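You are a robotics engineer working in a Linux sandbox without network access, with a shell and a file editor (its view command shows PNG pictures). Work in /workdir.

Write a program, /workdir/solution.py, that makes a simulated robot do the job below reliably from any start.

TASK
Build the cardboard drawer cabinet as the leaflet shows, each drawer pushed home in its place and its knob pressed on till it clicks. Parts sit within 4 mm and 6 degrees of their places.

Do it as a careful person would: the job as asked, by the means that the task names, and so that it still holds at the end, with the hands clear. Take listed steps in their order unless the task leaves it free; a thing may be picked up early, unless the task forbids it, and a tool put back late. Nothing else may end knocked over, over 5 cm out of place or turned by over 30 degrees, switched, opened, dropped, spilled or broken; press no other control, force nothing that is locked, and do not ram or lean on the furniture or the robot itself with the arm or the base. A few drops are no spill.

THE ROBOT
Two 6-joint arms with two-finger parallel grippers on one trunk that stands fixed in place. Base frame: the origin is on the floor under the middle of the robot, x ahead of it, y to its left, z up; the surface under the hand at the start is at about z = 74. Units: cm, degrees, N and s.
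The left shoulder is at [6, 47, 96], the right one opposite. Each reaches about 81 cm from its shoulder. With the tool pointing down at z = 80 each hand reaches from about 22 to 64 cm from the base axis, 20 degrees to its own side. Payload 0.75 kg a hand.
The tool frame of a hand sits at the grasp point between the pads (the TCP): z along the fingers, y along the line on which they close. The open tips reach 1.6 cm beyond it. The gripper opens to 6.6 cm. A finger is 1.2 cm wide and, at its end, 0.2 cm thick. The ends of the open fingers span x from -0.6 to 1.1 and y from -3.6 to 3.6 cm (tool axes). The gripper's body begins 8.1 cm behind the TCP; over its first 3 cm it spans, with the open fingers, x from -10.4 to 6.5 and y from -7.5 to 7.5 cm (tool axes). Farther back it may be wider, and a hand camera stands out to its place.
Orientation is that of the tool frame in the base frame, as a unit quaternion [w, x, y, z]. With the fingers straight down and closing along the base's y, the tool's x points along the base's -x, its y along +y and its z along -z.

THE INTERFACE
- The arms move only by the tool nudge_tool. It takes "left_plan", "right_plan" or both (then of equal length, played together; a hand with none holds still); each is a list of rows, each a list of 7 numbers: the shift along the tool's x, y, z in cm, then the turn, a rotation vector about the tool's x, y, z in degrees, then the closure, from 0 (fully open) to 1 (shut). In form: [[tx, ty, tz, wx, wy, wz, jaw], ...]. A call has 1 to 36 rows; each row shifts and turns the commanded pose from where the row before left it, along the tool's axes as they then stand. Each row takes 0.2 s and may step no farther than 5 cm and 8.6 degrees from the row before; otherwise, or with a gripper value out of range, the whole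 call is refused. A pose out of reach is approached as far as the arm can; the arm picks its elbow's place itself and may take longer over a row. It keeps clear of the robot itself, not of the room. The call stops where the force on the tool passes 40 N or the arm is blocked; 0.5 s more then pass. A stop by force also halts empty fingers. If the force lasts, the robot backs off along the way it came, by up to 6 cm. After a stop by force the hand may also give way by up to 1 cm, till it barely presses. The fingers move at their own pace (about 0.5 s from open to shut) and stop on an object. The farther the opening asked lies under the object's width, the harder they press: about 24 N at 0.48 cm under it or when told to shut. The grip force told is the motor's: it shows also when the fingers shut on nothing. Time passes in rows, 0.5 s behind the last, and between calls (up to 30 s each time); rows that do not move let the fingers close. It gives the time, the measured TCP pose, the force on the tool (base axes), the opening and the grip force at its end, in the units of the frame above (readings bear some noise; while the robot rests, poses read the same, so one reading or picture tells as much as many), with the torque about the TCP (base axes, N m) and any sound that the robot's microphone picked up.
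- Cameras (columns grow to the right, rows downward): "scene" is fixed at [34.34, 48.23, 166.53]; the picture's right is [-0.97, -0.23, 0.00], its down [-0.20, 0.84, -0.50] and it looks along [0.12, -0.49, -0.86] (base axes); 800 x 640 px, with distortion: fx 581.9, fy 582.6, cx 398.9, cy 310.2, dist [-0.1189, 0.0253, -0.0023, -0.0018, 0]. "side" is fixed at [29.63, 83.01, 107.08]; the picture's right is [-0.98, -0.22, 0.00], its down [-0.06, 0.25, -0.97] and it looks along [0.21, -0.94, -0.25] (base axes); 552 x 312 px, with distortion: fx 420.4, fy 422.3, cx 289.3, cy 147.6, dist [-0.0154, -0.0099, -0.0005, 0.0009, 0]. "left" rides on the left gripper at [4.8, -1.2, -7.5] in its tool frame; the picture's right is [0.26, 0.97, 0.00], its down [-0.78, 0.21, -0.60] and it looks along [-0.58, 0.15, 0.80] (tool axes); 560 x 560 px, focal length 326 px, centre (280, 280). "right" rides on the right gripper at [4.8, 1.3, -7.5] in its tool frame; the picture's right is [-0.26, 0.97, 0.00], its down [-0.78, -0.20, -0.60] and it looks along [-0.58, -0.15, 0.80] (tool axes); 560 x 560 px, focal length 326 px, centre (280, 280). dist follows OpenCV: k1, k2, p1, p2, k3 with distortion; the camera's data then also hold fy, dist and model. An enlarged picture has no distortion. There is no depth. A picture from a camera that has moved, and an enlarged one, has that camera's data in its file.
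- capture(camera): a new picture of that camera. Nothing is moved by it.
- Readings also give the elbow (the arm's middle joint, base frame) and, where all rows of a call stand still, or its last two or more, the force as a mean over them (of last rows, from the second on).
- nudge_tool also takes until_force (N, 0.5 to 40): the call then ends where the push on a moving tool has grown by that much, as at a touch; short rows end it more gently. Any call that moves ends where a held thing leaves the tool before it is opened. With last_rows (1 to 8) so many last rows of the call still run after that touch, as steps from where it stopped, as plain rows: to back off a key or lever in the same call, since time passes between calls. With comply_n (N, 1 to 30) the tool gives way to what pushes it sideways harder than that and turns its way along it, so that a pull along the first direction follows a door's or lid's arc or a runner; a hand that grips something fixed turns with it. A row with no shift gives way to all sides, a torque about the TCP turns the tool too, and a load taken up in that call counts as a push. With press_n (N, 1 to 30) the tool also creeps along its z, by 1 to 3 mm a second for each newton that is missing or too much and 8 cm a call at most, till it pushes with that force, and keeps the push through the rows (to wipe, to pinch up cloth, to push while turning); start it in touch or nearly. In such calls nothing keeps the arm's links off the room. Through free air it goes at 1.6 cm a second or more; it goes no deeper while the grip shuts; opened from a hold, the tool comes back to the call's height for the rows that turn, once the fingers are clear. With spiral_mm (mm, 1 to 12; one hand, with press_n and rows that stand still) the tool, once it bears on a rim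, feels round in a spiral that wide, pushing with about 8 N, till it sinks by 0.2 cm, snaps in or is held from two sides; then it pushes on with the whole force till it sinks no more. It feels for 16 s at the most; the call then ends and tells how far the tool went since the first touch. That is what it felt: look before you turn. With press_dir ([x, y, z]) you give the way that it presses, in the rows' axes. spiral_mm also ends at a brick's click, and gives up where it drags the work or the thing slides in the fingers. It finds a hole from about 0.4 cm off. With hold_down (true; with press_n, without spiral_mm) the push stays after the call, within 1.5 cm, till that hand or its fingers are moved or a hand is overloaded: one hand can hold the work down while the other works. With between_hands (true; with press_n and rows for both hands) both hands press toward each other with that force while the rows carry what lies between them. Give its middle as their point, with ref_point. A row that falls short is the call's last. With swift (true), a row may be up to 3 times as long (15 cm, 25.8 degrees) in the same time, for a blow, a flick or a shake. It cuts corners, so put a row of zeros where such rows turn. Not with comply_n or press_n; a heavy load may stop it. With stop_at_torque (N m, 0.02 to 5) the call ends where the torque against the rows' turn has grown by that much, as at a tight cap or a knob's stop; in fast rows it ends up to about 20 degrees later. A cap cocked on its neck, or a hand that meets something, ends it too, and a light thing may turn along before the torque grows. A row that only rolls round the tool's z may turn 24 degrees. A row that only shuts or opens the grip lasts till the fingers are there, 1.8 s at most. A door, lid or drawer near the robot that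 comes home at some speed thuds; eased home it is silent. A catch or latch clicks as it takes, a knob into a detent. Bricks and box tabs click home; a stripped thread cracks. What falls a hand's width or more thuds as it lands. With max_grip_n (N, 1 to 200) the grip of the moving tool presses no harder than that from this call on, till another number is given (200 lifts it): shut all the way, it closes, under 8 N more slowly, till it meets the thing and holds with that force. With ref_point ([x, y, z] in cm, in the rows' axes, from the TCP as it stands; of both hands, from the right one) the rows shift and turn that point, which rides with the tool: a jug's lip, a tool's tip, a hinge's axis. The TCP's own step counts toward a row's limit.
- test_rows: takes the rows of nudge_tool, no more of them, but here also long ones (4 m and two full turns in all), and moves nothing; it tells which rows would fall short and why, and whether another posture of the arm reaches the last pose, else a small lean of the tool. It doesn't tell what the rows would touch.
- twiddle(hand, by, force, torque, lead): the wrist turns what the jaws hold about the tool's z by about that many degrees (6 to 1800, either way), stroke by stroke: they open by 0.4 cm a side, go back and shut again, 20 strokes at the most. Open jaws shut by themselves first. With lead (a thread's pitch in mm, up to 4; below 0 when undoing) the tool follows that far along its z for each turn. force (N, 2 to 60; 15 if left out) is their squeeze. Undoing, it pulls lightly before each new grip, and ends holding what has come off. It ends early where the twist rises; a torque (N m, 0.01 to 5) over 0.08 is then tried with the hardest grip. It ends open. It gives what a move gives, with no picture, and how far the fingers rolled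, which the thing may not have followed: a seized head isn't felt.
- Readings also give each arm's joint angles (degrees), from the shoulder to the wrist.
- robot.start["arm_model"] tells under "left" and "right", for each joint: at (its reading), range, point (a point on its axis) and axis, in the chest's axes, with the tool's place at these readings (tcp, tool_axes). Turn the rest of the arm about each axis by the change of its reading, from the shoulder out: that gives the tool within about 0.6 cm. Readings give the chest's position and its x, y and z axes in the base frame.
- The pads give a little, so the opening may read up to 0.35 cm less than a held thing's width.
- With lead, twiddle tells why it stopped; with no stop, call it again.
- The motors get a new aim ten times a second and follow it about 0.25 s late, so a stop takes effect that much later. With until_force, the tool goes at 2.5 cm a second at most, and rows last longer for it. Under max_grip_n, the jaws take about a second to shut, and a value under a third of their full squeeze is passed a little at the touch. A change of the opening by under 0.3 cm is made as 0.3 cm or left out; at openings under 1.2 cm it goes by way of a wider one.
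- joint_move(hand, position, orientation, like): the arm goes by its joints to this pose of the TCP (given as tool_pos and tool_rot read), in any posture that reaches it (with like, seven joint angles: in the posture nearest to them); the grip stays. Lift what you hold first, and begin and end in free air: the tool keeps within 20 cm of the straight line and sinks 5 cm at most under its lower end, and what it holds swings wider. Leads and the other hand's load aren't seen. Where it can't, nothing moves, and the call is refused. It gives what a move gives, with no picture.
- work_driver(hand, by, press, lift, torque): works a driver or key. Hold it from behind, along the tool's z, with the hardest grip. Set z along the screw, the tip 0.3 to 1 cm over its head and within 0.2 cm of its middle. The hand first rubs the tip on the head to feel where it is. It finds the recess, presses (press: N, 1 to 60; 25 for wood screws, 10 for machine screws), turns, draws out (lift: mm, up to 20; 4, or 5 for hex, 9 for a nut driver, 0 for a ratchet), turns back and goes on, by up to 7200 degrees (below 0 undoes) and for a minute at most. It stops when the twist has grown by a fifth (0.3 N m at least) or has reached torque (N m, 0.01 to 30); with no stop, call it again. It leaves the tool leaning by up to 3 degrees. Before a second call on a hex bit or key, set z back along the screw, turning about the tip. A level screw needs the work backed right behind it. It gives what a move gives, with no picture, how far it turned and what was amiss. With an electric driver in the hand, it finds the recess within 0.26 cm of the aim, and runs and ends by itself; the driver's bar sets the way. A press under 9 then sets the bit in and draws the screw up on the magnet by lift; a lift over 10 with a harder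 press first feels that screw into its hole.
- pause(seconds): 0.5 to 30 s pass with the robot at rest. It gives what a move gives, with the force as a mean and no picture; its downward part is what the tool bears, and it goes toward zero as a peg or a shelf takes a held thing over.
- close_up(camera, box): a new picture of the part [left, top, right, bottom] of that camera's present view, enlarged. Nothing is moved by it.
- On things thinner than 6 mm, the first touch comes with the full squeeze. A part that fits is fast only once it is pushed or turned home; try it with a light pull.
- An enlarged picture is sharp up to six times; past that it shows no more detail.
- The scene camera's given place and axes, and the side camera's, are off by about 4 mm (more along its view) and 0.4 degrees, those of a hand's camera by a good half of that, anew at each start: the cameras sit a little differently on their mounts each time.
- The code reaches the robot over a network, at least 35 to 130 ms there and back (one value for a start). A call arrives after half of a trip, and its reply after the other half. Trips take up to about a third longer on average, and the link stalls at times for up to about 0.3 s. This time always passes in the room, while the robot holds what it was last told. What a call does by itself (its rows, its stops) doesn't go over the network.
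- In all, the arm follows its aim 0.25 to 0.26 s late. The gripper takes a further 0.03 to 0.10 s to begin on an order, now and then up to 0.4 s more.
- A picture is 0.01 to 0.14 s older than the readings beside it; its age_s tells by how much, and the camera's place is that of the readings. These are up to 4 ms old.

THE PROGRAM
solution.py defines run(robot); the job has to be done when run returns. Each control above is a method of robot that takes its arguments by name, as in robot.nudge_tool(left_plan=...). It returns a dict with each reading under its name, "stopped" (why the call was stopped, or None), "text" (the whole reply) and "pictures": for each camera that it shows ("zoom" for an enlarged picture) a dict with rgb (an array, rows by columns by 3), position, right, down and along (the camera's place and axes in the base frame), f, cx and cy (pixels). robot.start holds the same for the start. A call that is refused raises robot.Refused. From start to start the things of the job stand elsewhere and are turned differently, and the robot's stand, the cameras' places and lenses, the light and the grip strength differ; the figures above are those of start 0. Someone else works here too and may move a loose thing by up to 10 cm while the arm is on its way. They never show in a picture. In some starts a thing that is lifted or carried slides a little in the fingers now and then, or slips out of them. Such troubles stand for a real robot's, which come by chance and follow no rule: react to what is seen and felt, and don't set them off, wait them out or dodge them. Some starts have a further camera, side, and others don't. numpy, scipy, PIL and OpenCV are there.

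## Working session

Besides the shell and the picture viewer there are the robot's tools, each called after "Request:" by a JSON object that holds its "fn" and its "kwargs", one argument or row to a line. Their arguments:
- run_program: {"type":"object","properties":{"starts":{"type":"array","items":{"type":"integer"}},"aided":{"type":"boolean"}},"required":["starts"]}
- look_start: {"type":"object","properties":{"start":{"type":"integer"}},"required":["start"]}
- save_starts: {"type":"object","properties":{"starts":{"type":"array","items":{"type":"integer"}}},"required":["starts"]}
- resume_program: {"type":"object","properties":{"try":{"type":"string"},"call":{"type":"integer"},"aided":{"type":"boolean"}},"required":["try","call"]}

Start 0 reads:
time_s: 0.0
left_tool_pos: [28.17, 6.3, 104.23]
left_tool_rot: [-0.005, 0.002, 1.0, 0.008]
left_ft_force: [1.1, -0.2, -0.3]
left_ft_torque: [0.0, -0.04, -0.01]
left_opening: 6.6
left_grip_force: 0.0
left_joint angles: [61.4, 22.0, 0.0, 62.9, 0.0, 96.0, 61.2]
left_elbow: [13.98, 32.29, 121.6]
right_tool_pos: [44.33, -35.1, 102.26]
right_tool_rot: [-0.007, -0.001, 1.0, -0.003]
right_ft_force: [-0.1, 0.9, 0.1]
right_ft_torque: [0.02, 0.02, 0.06]
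right_opening: 6.6
right_grip_force: 0.0
right_joint angles: [17.3, 9.0, 0.0, 85.7, -0.1, 86.2, 17.1]
right_elbow: [16.11, -43.9, 124.71]
chest position: [-0.0, 0.0, 95.99]
chest axes: [[1.0, 0.0, 0.0], [0.0, 1.0, 0.0], [0.0, 0.0, 1.0]]
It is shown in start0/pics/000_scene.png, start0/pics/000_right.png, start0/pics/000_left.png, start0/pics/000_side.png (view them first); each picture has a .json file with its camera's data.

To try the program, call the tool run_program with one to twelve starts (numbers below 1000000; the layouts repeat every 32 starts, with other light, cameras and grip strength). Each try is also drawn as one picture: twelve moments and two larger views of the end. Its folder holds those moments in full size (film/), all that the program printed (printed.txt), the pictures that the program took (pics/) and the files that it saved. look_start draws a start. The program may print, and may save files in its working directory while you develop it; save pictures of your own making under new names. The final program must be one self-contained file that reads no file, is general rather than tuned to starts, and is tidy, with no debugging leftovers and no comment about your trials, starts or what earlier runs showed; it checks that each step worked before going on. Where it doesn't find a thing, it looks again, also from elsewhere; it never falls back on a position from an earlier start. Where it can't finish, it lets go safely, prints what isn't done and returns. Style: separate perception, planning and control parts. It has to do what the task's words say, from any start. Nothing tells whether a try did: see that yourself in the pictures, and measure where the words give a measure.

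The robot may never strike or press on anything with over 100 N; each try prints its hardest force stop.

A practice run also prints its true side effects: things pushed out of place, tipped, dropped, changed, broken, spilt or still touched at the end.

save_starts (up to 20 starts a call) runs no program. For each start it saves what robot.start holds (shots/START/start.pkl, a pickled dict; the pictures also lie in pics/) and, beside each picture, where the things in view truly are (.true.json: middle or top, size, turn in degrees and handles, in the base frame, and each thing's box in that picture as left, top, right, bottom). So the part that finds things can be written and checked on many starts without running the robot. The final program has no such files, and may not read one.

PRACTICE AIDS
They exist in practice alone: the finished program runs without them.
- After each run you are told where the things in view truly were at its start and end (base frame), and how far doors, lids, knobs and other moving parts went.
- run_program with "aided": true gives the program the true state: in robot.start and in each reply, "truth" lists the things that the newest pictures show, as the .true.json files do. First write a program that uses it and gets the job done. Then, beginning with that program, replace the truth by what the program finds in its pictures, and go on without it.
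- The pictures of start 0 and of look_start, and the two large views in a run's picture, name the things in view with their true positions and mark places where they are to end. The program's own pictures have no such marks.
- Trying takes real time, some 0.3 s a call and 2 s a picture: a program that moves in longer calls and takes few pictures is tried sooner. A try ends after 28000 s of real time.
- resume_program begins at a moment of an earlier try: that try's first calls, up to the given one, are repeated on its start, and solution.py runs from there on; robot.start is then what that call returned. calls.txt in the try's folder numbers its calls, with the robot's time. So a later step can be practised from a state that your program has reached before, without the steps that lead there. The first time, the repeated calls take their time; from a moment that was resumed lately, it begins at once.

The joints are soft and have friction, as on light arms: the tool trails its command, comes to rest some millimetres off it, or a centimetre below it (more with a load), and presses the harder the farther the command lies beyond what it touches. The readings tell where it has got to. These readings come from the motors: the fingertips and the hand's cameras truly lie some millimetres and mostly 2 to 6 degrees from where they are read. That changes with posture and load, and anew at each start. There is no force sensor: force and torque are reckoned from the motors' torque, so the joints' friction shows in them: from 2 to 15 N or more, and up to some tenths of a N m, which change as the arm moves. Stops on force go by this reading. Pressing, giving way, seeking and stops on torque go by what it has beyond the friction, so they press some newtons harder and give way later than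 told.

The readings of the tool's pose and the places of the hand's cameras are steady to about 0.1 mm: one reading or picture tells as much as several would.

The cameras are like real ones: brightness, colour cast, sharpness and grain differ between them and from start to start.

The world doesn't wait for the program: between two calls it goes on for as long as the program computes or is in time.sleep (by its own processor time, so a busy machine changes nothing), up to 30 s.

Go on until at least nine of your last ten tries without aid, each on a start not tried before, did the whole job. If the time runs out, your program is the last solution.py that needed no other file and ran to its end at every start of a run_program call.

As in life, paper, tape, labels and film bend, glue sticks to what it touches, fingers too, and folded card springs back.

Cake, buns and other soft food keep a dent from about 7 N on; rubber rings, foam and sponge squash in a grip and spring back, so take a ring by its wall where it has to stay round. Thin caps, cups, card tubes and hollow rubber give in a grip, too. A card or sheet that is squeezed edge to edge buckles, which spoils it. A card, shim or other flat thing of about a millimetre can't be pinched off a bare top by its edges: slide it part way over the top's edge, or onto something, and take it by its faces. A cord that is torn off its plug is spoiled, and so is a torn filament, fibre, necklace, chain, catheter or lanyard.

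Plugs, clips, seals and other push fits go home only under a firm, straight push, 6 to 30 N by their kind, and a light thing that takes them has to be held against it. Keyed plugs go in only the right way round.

```bash
cd /workdir; ls -laR . | head -50; nproc; free -g; python3 -c "import cv2, scipy, numpy; print(cv2.__version__, scipy.__version__, numpy.__version__)"; pip list 2>/dev/null
```

```text
.:
total 16
drwxr-xr-x  4 agent agent 4096 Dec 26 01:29 .
drwxr-xr-x 22 root  root  4096 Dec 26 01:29 ..
drwxr-xr-x  2 agent agent 4096 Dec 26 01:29 pics
drwxr-xr-x  3 agent agent 4096 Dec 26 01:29 start0

./pics:
total 8
drwxr-xr-x 2 agent agent 4096 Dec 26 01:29 .
drwxr-xr-x 4 agent agent 4096 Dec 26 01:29 ..

./start0:
total 12
drwxr-xr-x 3 agent agent 4096 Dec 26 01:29 .
drwxr-xr-x 4 agent agent 4096 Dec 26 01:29 ..
drwxr-xr-x 2 agent agent 4096 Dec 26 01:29 pics

./start0/pics:
total 1916
drwxr-xr-x 2 agent agent   4096 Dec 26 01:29 .
drwxr-xr-x 3 agent agent   4096 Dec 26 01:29 ..
-rw-r--r-- 1 agent agent    195 Jan  1  1970 000_left.json
-rw-r--r-- 1 agent agent 471026 Jan  1  1970 000_left.png
-rw-r--r-- 1 agent agent    196 Jan  1  1970 000_right.json
-rw-r--r-- 1 agent agent 445909 Jan  1  1970 000_right.png
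-rw-r--r-- 1 agent agent    275 Jan  1  1970 000_scene.json
-rw-r--r-- 1 agent agent 727550 Jan  1  1970 000_scene.png
-rw-r--r-- 1 agent agent    277 Jan  1  1970 000_side.json
-rw-r--r-- 1 agent agent 287805 Jan  1  1970 000_side.png
2
               total        used        free      shared  buff/cache   available
Mem:               3           0           3           0           0           3
Swap:              0           0           0
4.12.0 1.16.1 2.3.5
```

View /workdir/start0/pics/000_scene.png

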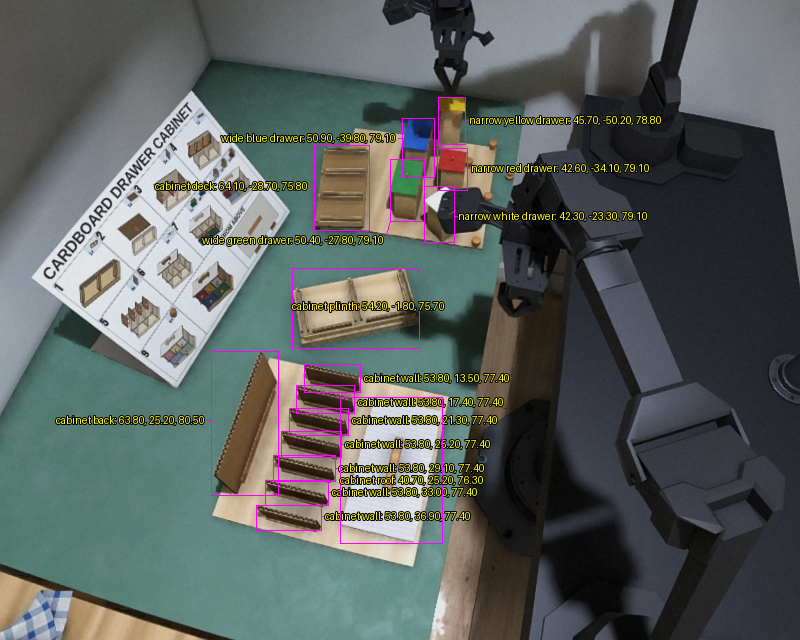

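View /workdir/start0/pics/000_right.png

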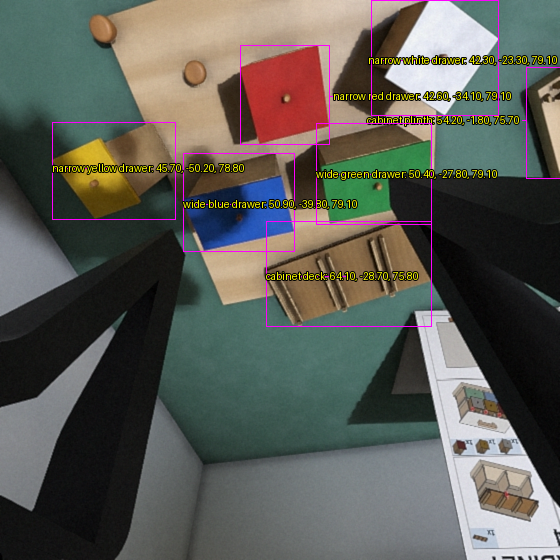

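View /workdir/start0/pics/000_left.png

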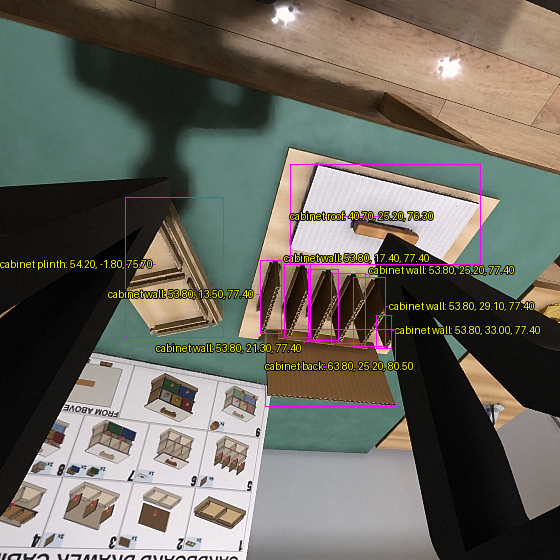

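View /workdir/start0/pics/000_side.png

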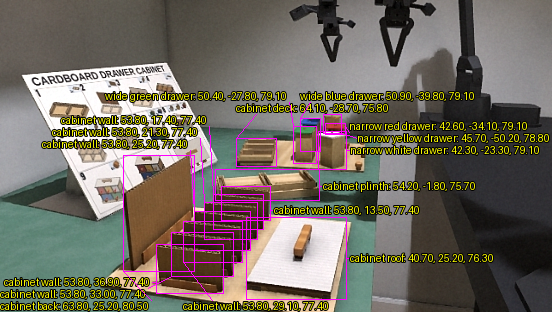

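Request:
{"fn": "save_starts", "kwargs": {
  "starts": [0,1,2,3,4,5,6,7,8,9,10,11,12,13,14,15]
}}

```text
shots/0: start.pkl, pics/000_scene.true.json, pics/000_right.true.json, pics/000_left.true.json, pics/000_side.true.json
shots/1: start.pkl, pics/000_scene.true.json, pics/000_right.true.json, pics/000_left.true.json, pics/000_side.true.json
shots/2: start.pkl, pics/000_scene.true.json, pics/000_right.true.json, pics/000_left.true.json, pics/000_side.true.json
shots/3: start.pkl, pics/000_scene.true.json, pics/000_right.true.json, pics/000_left.true.json, pics/000_side.true.json
shots/4: start.pkl, pics/000_scene.true.json, pics/000_right.true.json, pics/000_left.true.json, pics/000_side.true.json
shots/5: start.pkl, pics/000_scene.true.json, pics/000_right.true.json, pics/000_left.true.json, pics/000_side.true.json
shots/6: start.pkl, pics/000_scene.true.json, pics/000_right.true.json, pics/000_left.true.json, pics/000_side.true.json
shots/7: start.pkl, pics/000_scene.true.json, pics/000_right.true.json, pics/000_left.true.json, pics/000_side.true.json
shots/8: start.pkl, pics/000_scene.true.json, pics/000_right.true.json, pics/000_left.true.json, pics/000_side.true.json
shots/9: start.pkl, pics/000_scene.true.json, pics/000_right.true.json, pics/000_left.true.json, pics/000_side.true.json
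shots/10: start.pkl, pics/000_scene.true.json, pics/000_right.true.json, pics/000_left.true.json, pics/000_side.true.json
shots/11: start.pkl, pics/000_scene.true.json, pics/000_right.true.json, pics/000_left.true.json, pics/000_side.true.json
shots/12: start.pkl, pics/000_scene.true.json, pics/000_right.true.json, pics/000_left.true.json, pics/000_side.true.json
shots/13: start.pkl, pics/000_scene.true.json, pics/000_right.true.json, pics/000_left.true.json, pics/000_side.true.json
shots/14: start.pkl, pics/000_scene.true.json, pics/000_right.true.json, pics/000_left.true.json, pics/000_side.true.json
shots/15: start.pkl, pics/000_scene.true.json, pics/000_right.true.json, pics/000_left.true.json, pics/000_side.true.json
```

```bash
cd /workdir; cat start0/pics/*.json; ls -R shots | head -40; cat shots/0/pics/*scene*.true.json; which gcc g++ cc; python3 --version; python3 -c "import matplotlib; print(matplotlib.__version__)"; python3 -c "import numba"; python3 -c "import mujoco"; df -h /workdir
```

```text
{"position": [23.49, 5.05, 111.82], "right": [-0.2522, 0.9675, 0.0166], "down": [0.7815, 0.1935, 0.5932], "along": [0.5707, 0.1626, -0.8049], "f": 326.3, "cx": 280.0, "cy": 280.0, "age_s": 0.043}{"position": [39.7, -33.75, 109.9], "right": [0.2543, 0.9671, -0.0096], "down": [0.785, -0.2005, 0.5862], "along": [0.5649, -0.1566, -0.8101], "f": 326.3, "cx": 280.0, "cy": 280.0, "age_s": 0.034}{"position": [34.34, 48.23, 166.53], "right": [-0.9735, -0.2288, 0.0], "down": [-0.1976, 0.8405, -0.5044], "along": [0.1154, -0.491, -0.8635], "f": 581.9, "cx": 398.9, "cy": 310.2, "fy": 582.6, "dist": [-0.1189, 0.0253, -0.0023, -0.0018, 0], "model": "radial", "age_s": 0.02}{"position": [29.63, 83.01, 107.08], "right": [-0.9757, -0.2189, 0.0], "down": [-0.0556, 0.2477, -0.9672], "along":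 [0.2117, -0.9438, -0.2539], "f": 420.4, "cx": 289.3, "cy": 147.6, "fy": 422.3, "dist": [-0.0154, -0.0099, -0.0005, 0.0009, 0], "model": "radial", "age_s": 0.021}shots:
0
1
10
11
12
13
14
15
2
3
4
5
6
7
8
9

shots/0:
pics
start.pkl

shots/0/pics:
000_left.json
000_left.png
000_left.true.json
000_right.json
000_right.png
000_right.true.json
000_scene.json
000_scene.png
000_scene.true.json
000_side.json
000_side.png
000_side.true.json

shots/1:
pics
start.pkl

{"time_s": 0.0, "things": [{"name": "cabinet plinth", "centre": [54.2, -1.8, 75.7], "size": [21.2, 11.3, 3.4], "yaw": 26.0, "tilt": 0, "foot_top_z": [74.0, 77.4], "box": [292, 268, 419, 348]}, {"name": "cabinet wall", "centre": [53.8, 36.9, 77.4], "size": [0.6, 9.0, 5.6], "yaw": -90.0, "tilt": 0, "foot_top_z": [74.6, 80.2], "box": [256, 505, 321, 530]}, {"name": "cabinet wall", "centre": [53.8, 33.0, 77.4], "size": [0.6, 9.0, 5.6], "yaw": -90.0, "tilt": 0, "foot_top_z": [74.6, 80.2], "box": [265, 480, 328, 505]}, {"name": "cabinet wall", "centre": [53.8, 29.1, 77.4], "size": [0.6, 9.0, 5.6], "yaw": -90.0, "tilt": 0, "foot_top_z": [74.6, 80.2], "box": [273, 455, 335, 481]}, {"name": "cabinet wall", "centre": [53.8, 25.2, 77.4], "size": [0.6, 9.0, 5.6], "yaw": -90.0, "tilt": 0, "foot_top_z": [74.6, 80.2], "box": [281, 431, 341, 457]}, {"name": "cabinet wall", "centre": [53.8, 21.3, 77.4], "size": [0.6, 9.0, 5.6], "yaw": -90.0, "tilt": 0, "foot_top_z": [74.6, 80.2], "box": [289, 408, 348, 435]}, {"name": "cabinet wall", "centre": [53.8, 17.4, 77.4], "size": [0.6, 9.0, 5.6], "yaw": -90.0, "tilt": 0, "foot_top_z": [74.6, 80.2], "box": [296, 385, 354, 413]}, {"name": "cabinet wall", "centre": [53.8, 13.5, 77.4], "size": [0.6, 9.0, 5.6], "yaw": -90.0, "tilt": 0, "foot_top_z": [74.6, 80.2], "box": [304, 364, 360, 392]}, {"name":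 "cabinet back", "centre": [63.8, 25.2, 80.5], "size": [19.8, 0.6, 11.8], "yaw": -90.0, "tilt": 0, "foot_top_z": [74.6, 86.4], "box": [211, 351, 278, 495]}, {"name": "cabinet deck", "centre": [64.1, -28.7, 75.8], "size": [21.0, 9.6, 2.4], "yaw": 102.0, "tilt": 0, "foot_top_z": [74.6, 77.0], "box": [314, 145, 369, 230]}, {"name": "cabinet roof", "centre": [40.7, 25.2, 76.3], "size": [21.2, 11.3, 3.4], "yaw": -90.0, "tilt": 0, "foot_top_z": [74.6, 78.0], "box": [340, 397, 442, 543]}, {"name": "wide blue drawer", "centre": [50.9, -39.8, 79.1], "size": [8.7, 5.2, 9.1], "yaw": -88.0, "tilt": 0, "foot_top_z": [74.6, 83.7], "box": [402, 118, 434, 177]}, {"name": "wide green drawer", "centre": [50.4, -27.8, 79.1], "size": [8.7, 5.2, 9.1], "yaw": -88.0, "tilt": 0, "foot_top_z": [74.6, 83.7], "box": [390, 159, 424, 221]}, {"name": "narrow red drawer", "centre": [42.6, -34.1, 79.1], "size": [5.5, 5.2, 9.1], "yaw": -88.0, "tilt": 0, "foot_top_z": [74.6, 83.7], "box": [437, 148, 467, 190]}, {"name": "narrow yellow drawer", "centre": [45.7, -50.2, 78.8], "size": [5.5, 5.2, 9.1], "yaw": -170.0, "tilt": 10, "foot_top_z": [73.8, 83.8], "box": [438, 97, 465, 144]}, {"name": "narrow white drawer", "centre": [42.3, -23.3, 79.1], "size": [5.5, 5.2, 9.1], "yaw": -127.0, "tilt": 0, "foot_top_z": [74.6, 83.7], "box": [424, 186, 454, 242]}]}Python 3.13.15
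Filesystem      Size  Used Avail Use% Mounted on
/dev/vda        252G  1.4G   80G   2% /which: no gcc in (/usr/local/sbin:/usr/local/bin:/usr/sbin:/usr/bin:/sbin:/bin)
which: no g++ in (/usr/local/sbin:/usr/local/bin:/usr/sbin:/usr/bin:/sbin:/bin)
which: no cc in (/usr/local/sbin:/usr/local/bin:/usr/sbin:/usr/bin:/sbin:/bin)
Traceback (most recent call last):
  File "<string>", line 1, in <module>
    import matplotlib; print(matplotlib.__version__)
    ^^^^^^^^^^^^^^^^^
ModuleNotFoundError: No module named 'matplotlib'
Traceback (most recent call last):
  File "<string>", line 1, in <module>
    import numba
ModuleNotFoundError: No module named 'numba'
```

Request:
{"fn": "save_starts", "kwargs": {
  "starts": [16,17,18,19,20,21,22,23,24,25,26,27,28,29,30,31]
}}

```text
shots/16: start.pkl, pics/000_scene.true.json, pics/000_right.true.json, pics/000_left.true.json, pics/000_side.true.json
shots/17: start.pkl, pics/000_scene.true.json, pics/000_right.true.json, pics/000_left.true.json, pics/000_side.true.json
shots/18: start.pkl, pics/000_scene.true.json, pics/000_right.true.json, pics/000_left.true.json, pics/000_side.true.json
shots/19: start.pkl, pics/000_scene.true.json, pics/000_right.true.json, pics/000_left.true.json, pics/000_side.true.json
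shots/20: start.pkl, pics/000_scene.true.json, pics/000_right.true.json, pics/000_left.true.json, pics/000_side.true.json
shots/21: start.pkl, pics/000_scene.true.json, pics/000_right.true.json, pics/000_left.true.json, pics/000_side.true.json
shots/22: start.pkl, pics/000_scene.true.json, pics/000_right.true.json, pics/000_left.true.json, pics/000_side.true.json
shots/23: start.pkl, pics/000_scene.true.json, pics/000_right.true.json, pics/000_left.true.json, pics/000_side.true.json
shots/24: start.pkl, pics/000_scene.true.json, pics/000_right.true.json, pics/000_left.true.json, pics/000_side.true.json
shots/25: start.pkl, pics/000_scene.true.json, pics/000_right.true.json, pics/000_left.true.json, pics/000_side.true.json
shots/26: start.pkl, pics/000_scene.true.json, pics/000_right.true.json, pics/000_left.true.json, pics/000_side.true.json
shots/27: start.pkl, pics/000_scene.true.json, pics/000_right.true.json, pics/000_left.true.json, pics/000_side.true.json
shots/28: start.pkl, pics/000_scene.true.json, pics/000_right.true.json, pics/000_left.true.json, pics/000_side.true.json
shots/29: start.pkl, pics/000_scene.true.json, pics/000_right.true.json, pics/000_left.true.json, pics/000_side.true.json
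shots/30: start.pkl, pics/000_scene.true.json, pics/000_right.true.json, pics/000_left.true.json, pics/000_side.true.json
shots/31: start.pkl, pics/000_scene.true.json, pics/000_right.true.json, pics/000_left.true.json, pics/000_side.true.json
```

```bash
cd /workdir; python3 -c "
import pickle,numpy as np
s=pickle.load(open('shots/0/start.pkl','rb'))
for k,v in s.items():
    if k=='pictures':
        for c,p in v.items():
            print(c,{a:(b if a!='rgb' else b.shape) for a,b in p.items()})
    else: print(k,':',v)
"
```

```text
stopped : None
text : time_s: 0.0
left_tool_pos: [28.17, 6.3, 104.23]
left_tool_rot: [-0.005, 0.002, 1.0, 0.008]
left_ft_force: [1.1, -0.2, -0.3]
left_ft_torque: [0.0, -0.04, -0.01]
left_opening: 6.6
left_grip_force: 0.0
left_joint angles: [61.4, 22.0, 0.0, 62.9, 0.0, 96.0, 61.2]
left_elbow: [13.98, 32.29, 121.6]
right_tool_pos: [44.33, -35.1, 102.26]
right_tool_rot: [-0.007, -0.001, 1.0, -0.003]
right_ft_force: [-0.1, 0.9, 0.1]
right_ft_torque: [0.02, 0.02, 0.06]
right_opening: 6.6
right_grip_force: 0.0
right_joint angles: [17.3, 9.0, 0.0, 85.7, -0.1, 86.2, 17.1]
right_elbow: [16.11, -43.9, 124.71]
chest position: [-0.0, 0.0, 95.99]
chest axes: [[1.0, 0.0, 0.0], [0.0, 1.0, 0.0], [0.0, 0.0, 1.0]]
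time_s : 0.0
left_tool_pos : [28.17, 6.3, 104.23]
left_tool_rot : [-0.005, 0.002, 1.0, 0.008]
left_ft_force : [1.1, -0.2, -0.3]
left_ft_torque : [0.0, -0.04, -0.01]
left_opening : 6.6
left_grip_force : 0.0
left_joint angles : [61.4, 22.0, 0.0, 62.9, 0.0, 96.0, 61.2]
left_elbow : [13.98, 32.29, 121.6]
right_tool_pos : [44.33, -35.1, 102.26]
right_tool_rot : [-0.007, -0.001, 1.0, -0.003]
right_ft_force : [-0.1, 0.9, 0.1]
right_ft_torque : [0.02, 0.02, 0.06]
right_opening : 6.6
right_grip_force : 0.0
right_joint angles : [17.3, 9.0, 0.0, 85.7, -0.1, 86.2, 17.1]
right_elbow : [16.11, -43.9, 124.71]
chest position : [-0.0, 0.0, 95.99]
chest axes : [[1.0, 0.0, 0.0], [0.0, 1.0, 0.0], [0.0, 0.0, 1.0]]
scene {'position': array([ 34.34,  48.23, 166.53]), 'right': array([-0.9735, -0.2288,  0.    ]), 'down': array([-0.1976,  0.8405, -0.5044]), 'along': array([ 0.1154, -0.491 , -0.8635]), 'f': 581.9, 'cx': 398.9, 'cy': 310.2, 'fy': 582.6, 'dist': array([-0.1189,  0.0253, -0.0023, -0.0018,  0.    ]), 'model': 'radial', 'age_s': 0.02, 'rgb': (640, 800, 3)}
right {'position': array([ 39.7 , -33.75, 109.9 ]), 'right': array([ 0.2543,  0.9671, -0.0096]), 'down': array([ 0.785 , -0.2005,  0.5862]), 'along': array([ 0.5649, -0.1566, -0.8101]), 'f': 326.3, 'cx': 280.0, 'cy': 280.0, 'age_s': 0.034, 'rgb': (560, 560, 3)}
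left {'position': array([ 23.49,   5.05, 111.82]), 'right': array([-0.2522,  0.9675,  0.0166]), 'down': array([0.7815, 0.1935, 0.5932]), 'along': array([ 0.5707,  0.1626, -0.8049]), 'f': 326.3, 'cx': 280.0, 'cy': 280.0, 'age_s': 0.043, 'rgb': (560, 560, 3)}
side {'position': array([ 29.63,  83.01, 107.08]), 'right': array([-0.9757, -0.2189,  0.    ]), 'down': array([-0.0556,  0.2477, -0.9672]), 'along': array([ 0.2117, -0.9438, -0.2539]), 'f': 420.4, 'cx': 289.3, 'cy': 147.6, 'fy': 422.3, 'dist': array([-0.0154, -0.0099, -0.0005,  0.0009,  0.    ]), 'model': 'radial', 'age_s': 0.021, 'rgb': (312, 552, 3)}
arm_model : {'left': {'at': [61.41, 22.05, 0.0, 62.95, 0.04, 96.01, 61.15], 'range': [[-175.0, 175.0], [-104.0, 70.0], [0.0, 0.0], [2.0, 178.0], [-175.0, 175.0], [-105.0, 126.0], [-175.0, 175.0]], 'point': [[6.0, 47.0, -4.8], [6.0, 47.0, 0.0], [6.0, 47.0, 0.0], [14.03, 32.27, 25.57], [23.56, 14.77, 27.32], [28.33, 6.02, 28.19], [28.23, 6.18, 17.72]], 'axis': [[0.0, 0.0, -1.0], [0.8781, 0.4785, 0.0], [0.0, 0.0, 0.0], [0.8781, 0.4785, 0.0], [-0.4767, 0.8748, -0.0873], [0.8781, 0.4784, -0.0007], [0.009, -0.015, 0.9998]], 'slides': [False, False, False, False, False, False, False], 'tcp': [28.16, 6.32, 8.22], 'tool_axes': [[-1.0, 0.0038, 0.0083], [0.0039, 0.9999, 0.015], [-0.0082, 0.015, -0.9999]]}, 'right': {'at': [17.28, 9.01, 0.0, 85.69, -0.06, 86.24, 17.14], 'range': [[-175.0, 175.0], [-104.0, 70.0], [0.0, 0.0], [2.0, 178.0], [-175.0, 175.0], [-105.0, 126.0], [-175.0, 175.0]], 'point': [[6.0, -47.0, -4.81], [6.0, -47.0, 0.0], [6.0, -47.0, 0.0], [16.1, -43.86, 28.7], [35.14, -37.94, 27.06], [44.65, -34.98, 26.24], [44.49, -35.04, 15.77]], 'axis': [[0.0, 0.0, 1.0], [-0.2971, 0.9549, 0.0], [0.0, 0.0, 0.0], [-0.2971, 0.9549, 0.0], [0.9516, 0.2961, -0.0819], [-0.2971, 0.9548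, -0.0011], [-0.0154, -0.0059, -0.9999]], 'slides': [False, False, False, False, False, False, False], 'tcp': [44.35, -35.09, 6.27], 'tool_axes': [[-0.9999, -0.0018, 0.0146], [-0.0019, 1.0, -0.0059], [-0.0146, -0.0059, -0.9999]]}}
```

```bash
cd /workdir; mkdir -p v; python3 -c "
import pickle,numpy as np,cv2
for g in range(4):
    ims=[]
    for i in range(g*8,g*8+8):
        s=pickle.load(open(f'shots/{i}/start.pkl','rb'))
        im=s['scene']['rgb'].copy()
        print(i,[k for k in s if isinstance(s[k],dict)],s['scene']['position'],s['scene']['along'],s['scene']['f'],im.shape,s['left_tool_pos'],s['right_tool_pos'],s['chest position'])
        im=cv2.resize(im,(640,512),interpolation=cv2.INTER_AREA)
        cv2.putText(im,str(i),(5,30),0,1,(255,0,0),2)
        ims.append(im)
    ims.append(ims[0]*0)
    cv2.imwrite(f'v/m{g}.png',np.vstack([np.hstack(ims[j*3:j*3+3]) for j in range(3)])[:,:,::-1])
"
```

```text
Traceback (most recent call last):
  File "<string>", line 7, in <module>
    im=s['scene']['rgb'].copy()
       ~^^^^^^^^^
KeyError: 'scene'
```

View /workdir/v/m0.png

```text
The path /workdir/v/m0.png does not exist. Please provide a valid path.
```

```bash
cd /workdir; mkdir -p v; python3 -c "
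import pickle,numpy as np,cv2
for g in range(4):
    ims=[]
    for i in range(g*8,g*8+8):
        s=pickle.load(open(f'shots/{i}/start.pkl','rb'))
        P=s['pictures']
        im=P['scene']['rgb'].copy()
        print(i,list(P),P['scene']['position'],P['scene']['along'],P['scene']['f'],im.shape,s['left_tool_pos'],s['right_tool_pos'],s['chest position'])
        im=cv2.resize(im,(640,512),interpolation=cv2.INTER_AREA)
        cv2.putText(im,str(i),(5,30),0,1,(255,0,0),2)
        ims.append(im)
    ims.append(ims[0]*0)
    cv2.imwrite(f'v/m{g}.png',np.vstack([np.hstack(ims[j*3:j*3+3]) for j in range(3)])[:,:,::-1])
"
```

```text
0 ['scene', 'right', 'left', 'side'] [ 34.34  48.23 166.53] [ 0.1154 -0.491  -0.8635] 581.9 (640, 800, 3) [28.17, 6.3, 104.23] [44.33, -35.1, 102.26] [-0.0, 0.0, 95.99]
1 ['scene', 'right', 'left', 'side'] [ 72.93  55.94 151.61] [-0.3405 -0.6067 -0.7183] 638.5 (640, 800, 3) [35.12, 1.61, 95.59] [34.4, -23.72, 105.98] [0.02, 0.01, 95.99]
2 ['scene', 'right', 'left', 'side'] [ 29.46  53.38 169.74] [ 0.1396 -0.5221 -0.8414] 618.7 (640, 800, 3) [27.86, 7.56, 107.1] [32.86, -25.69, 107.14] [0.0, -0.0, 95.99]
3 ['scene', 'right', 'left', 'side'] [-15.64  80.03 228.53] [ 0.3006 -0.4683 -0.8309] 790.8 (640, 800, 3) [27.81, 7.8, 105.92] [40.67, -31.58, 108.36] [-0.01, -0.02, 96.01]
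4 ['scene', 'right', 'left', 'side'] [-31.39  69.83 222.73] [ 0.415  -0.4323 -0.8006] 790.8 (640, 800, 3) [28.46, 4.45, 105.86] [38.58, -30.64, 101.98] [0.01, 0.01, 96.0]
5 ['scene', 'right', 'left', 'side'] [ 10.05  87.89 225.36] [ 0.2006 -0.535  -0.8207] 790.8 (640, 800, 3) [34.99, 3.44, 95.62] [39.63, -29.67, 102.84] [-0.0, 0.01, 96.01]
6 ['scene', 'right', 'left', 'side'] [ 60.09  69.36 148.19] [-0.1201 -0.7185 -0.6851] 613.9 (640, 800, 3) [34.32, 7.78, 98.57] [41.44, -29.61, 99.59] [0.01, 0.01, 96.01]
7 ['scene', 'right', 'left', 'side'] [ 82.75  85.54 164.41] [-0.3389 -0.6997 -0.629 ] 790.8 (640, 800, 3) [34.63, 6.53, 102.89] [41.71, -33.12, 107.46] [0.01, 0.0, 96.0]
8 ['scene', 'right', 'left', 'side'] [-45.87  65.86 217.69] [ 0.5162 -0.3809 -0.7671] 790.8 (640, 800, 3) [28.28, 5.35, 106.28] [34.23, -23.92, 105.47] [0.01, 0.0, 96.0]
9 ['scene', 'right', 'left', 'side'] [ 85.32  63.29 150.13] [-0.3791 -0.6237 -0.6836] 669.5 (640, 800, 3) [34.54, 6.83, 102.8] [44.6, -26.49, 98.18] [0.01, -0.0, 95.99]
10 ['scene', 'right', 'left', 'side'] [  3.07  51.96 153.11] [ 0.3585 -0.5916 -0.7221] 633.3 (640, 800, 3) [34.81, 5.29, 95.68] [39.37, -37.91, 101.31] [0.01, 0.01, 96.0]
11 ['scene', 'right', 'left', 'side'] [-23.85  41.16 139.29] [ 0.6289 -0.5156 -0.582 ] 660.7 (640, 800, 3) [34.77, 5.54, 103.06] [33.56, -24.9, 105.15] [-0.0, -0.0, 96.01]
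12 ['scene', 'right', 'left', 'side'] [ -0.32  62.24 191.93] [ 0.3339 -0.4749 -0.8142] 790.8 (640, 800, 3) [33.23, 11.76, 104.11] [33.6, -24.82, 104.32] [-0.02, -0.01, 96.01]
13 ['scene', 'right', 'left', 'side'] [ 12.11  44.83 164.53] [ 0.2343 -0.4499 -0.8618] 648.0 (640, 800, 3) [34.83, 5.01, 95.68] [44.63, -31.25, 101.44] [0.0, -0.0, 96.02]
14 ['scene', 'right', 'left', 'side'] [ 70.55  68.68 140.73] [-0.2906 -0.7258 -0.6236] 641.2 (640, 800, 3) [28.48, 4.35, 106.19] [36.5, -20.2, 103.85] [0.02, 0.01, 96.01]
15 ['scene', 'right', 'left', 'side'] [ 81.63 100.71 156.56] [-0.2707 -0.785  -0.5571] 790.8 (640, 800, 3) [33.92, 9.61, 100.58] [36.25, -20.59, 99.44] [-0.01, 0.0, 95.99]
16 ['scene', 'right', 'left', 'side'] [-12.94  75.91 229.93] [ 0.28   -0.4563 -0.8446] 790.8 (640, 800, 3) [34.76, 4.98, 95.64] [40.6, -31.45, 99.29] [-0.01, -0.0, 95.99]
17 ['scene', 'right', 'left', 'side'] [-16.88  64.02 185.67] [ 0.4317 -0.5028 -0.7489] 790.8 (640, 800, 3) [35.0, 3.62, 101.35] [45.39, -39.27, 100.01] [-0.0, 0.0, 96.0]
18 ['scene', 'right', 'left', 'side'] [  2.49 -44.93 169.24] [ 0.4451  0.3519 -0.8235] 667.1 (640, 800, 3) [27.93, 7.28, 104.56] [46.39, -37.12, 98.64] [-0.0, -0.01, 96.01]
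19 ['scene', 'right', 'left', 'side'] [ 15.79  41.19 175.34] [ 0.1972 -0.4722 -0.8591] 663.1 (640, 800, 3) [34.98, 3.97, 95.64] [33.72, -33.7, 101.33] [-0.01, -0.02, 95.99]
20 ['scene', 'right', 'left', 'side'] [ 29.06  84.67 144.92] [ 0.1795 -0.7544 -0.6314] 619.5 (640, 800, 3) [33.85, 9.96, 103.57] [35.76, -21.45, 101.78] [0.02, 0.01, 96.0]
21 ['scene', 'right', 'left', 'side'] [ -8.89  75.03 183.05] [ 0.3663 -0.5746 -0.7319] 790.8 (640, 800, 3) [35.09, 2.16, 95.61] [34.72, -32.65, 99.85] [0.01, 0.0, 96.0]
22 ['scene', 'right', 'left', 'side'] [  8.96  42.17 168.02] [ 0.2785 -0.5046 -0.8172] 684.4 (640, 800, 3) [34.45, 7.07, 99.92] [36.84, -28.72, 102.12] [-0.01, -0.01, 95.99]
23 ['scene', 'right', 'left', 'side'] [ 28.    73.06 138.9 ] [ 0.2023 -0.7594 -0.6184] 611.3 (640, 800, 3) [34.53, 7.01, 100.03] [36.9, -28.29, 100.89] [0.01, -0.0, 96.0]
24 ['scene', 'right', 'left', 'side'] [ 36.5   71.1  144.16] [ 0.0491 -0.7476 -0.6623] 609.9 (640, 800, 3) [28.05, 6.76, 104.37] [30.93, -17.06, 106.22] [0.0, -0.0, 96.0]
25 ['scene', 'right', 'left', 'side'] [-18.62  77.02 179.7 ] [ 0.4343 -0.5735 -0.6946] 790.8 (640, 800, 3) [35.14, 0.4, 95.55] [40.48, -42.74, 99.82] [0.01, -0.01, 96.02]
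26 ['scene', 'right', 'left', 'side'] [ -2.31  40.56 161.16] [ 0.4596 -0.4678 -0.755 ] 720.1 (640, 800, 3) [34.99, 3.51, 95.61] [41.71, -37.34, 104.49] [-0.02, -0.02, 96.01]
27 ['scene', 'right', 'left', 'side'] [ 31.66  69.76 142.47] [ 0.2033 -0.729  -0.6537] 605.0 (640, 800, 3) [34.68, 6.18, 102.36] [35.95, -21.21, 103.97] [-0.01, 0.01, 96.01]
28 ['scene', 'right', 'left', 'side'] [ 12.62  75.55 181.21] [ 0.1902 -0.6019 -0.7756] 790.8 (640, 800, 3) [34.42, 7.51, 103.2] [42.25, -35.43, 100.84] [0.0, -0.01, 96.01]
29 ['scene', 'right', 'left', 'side'] [ 37.8   67.12 141.15] [ 0.1102 -0.7678 -0.6311] 605.8 (640, 800, 3) [28.74, 2.41, 105.38] [39.96, -41.39, 107.07] [0.02, 0.0, 95.99]
30 ['scene', 'right', 'left', 'side'] [ 40.14  55.88 160.32] [ 0.152  -0.5604 -0.8141] 577.8 (640, 800, 3) [27.97, 7.05, 108.44] [31.3, -16.39, 105.85] [0.01, 0.0, 95.99]
31 ['scene', 'right', 'left', 'side'] [  3.95  24.55 172.37] [ 0.3988 -0.2955 -0.8682] 667.2 (640, 800, 3) [33.79, 9.93, 101.01] [36.97, -19.28, 98.34] [0.01, -0.0, 96.0]
```

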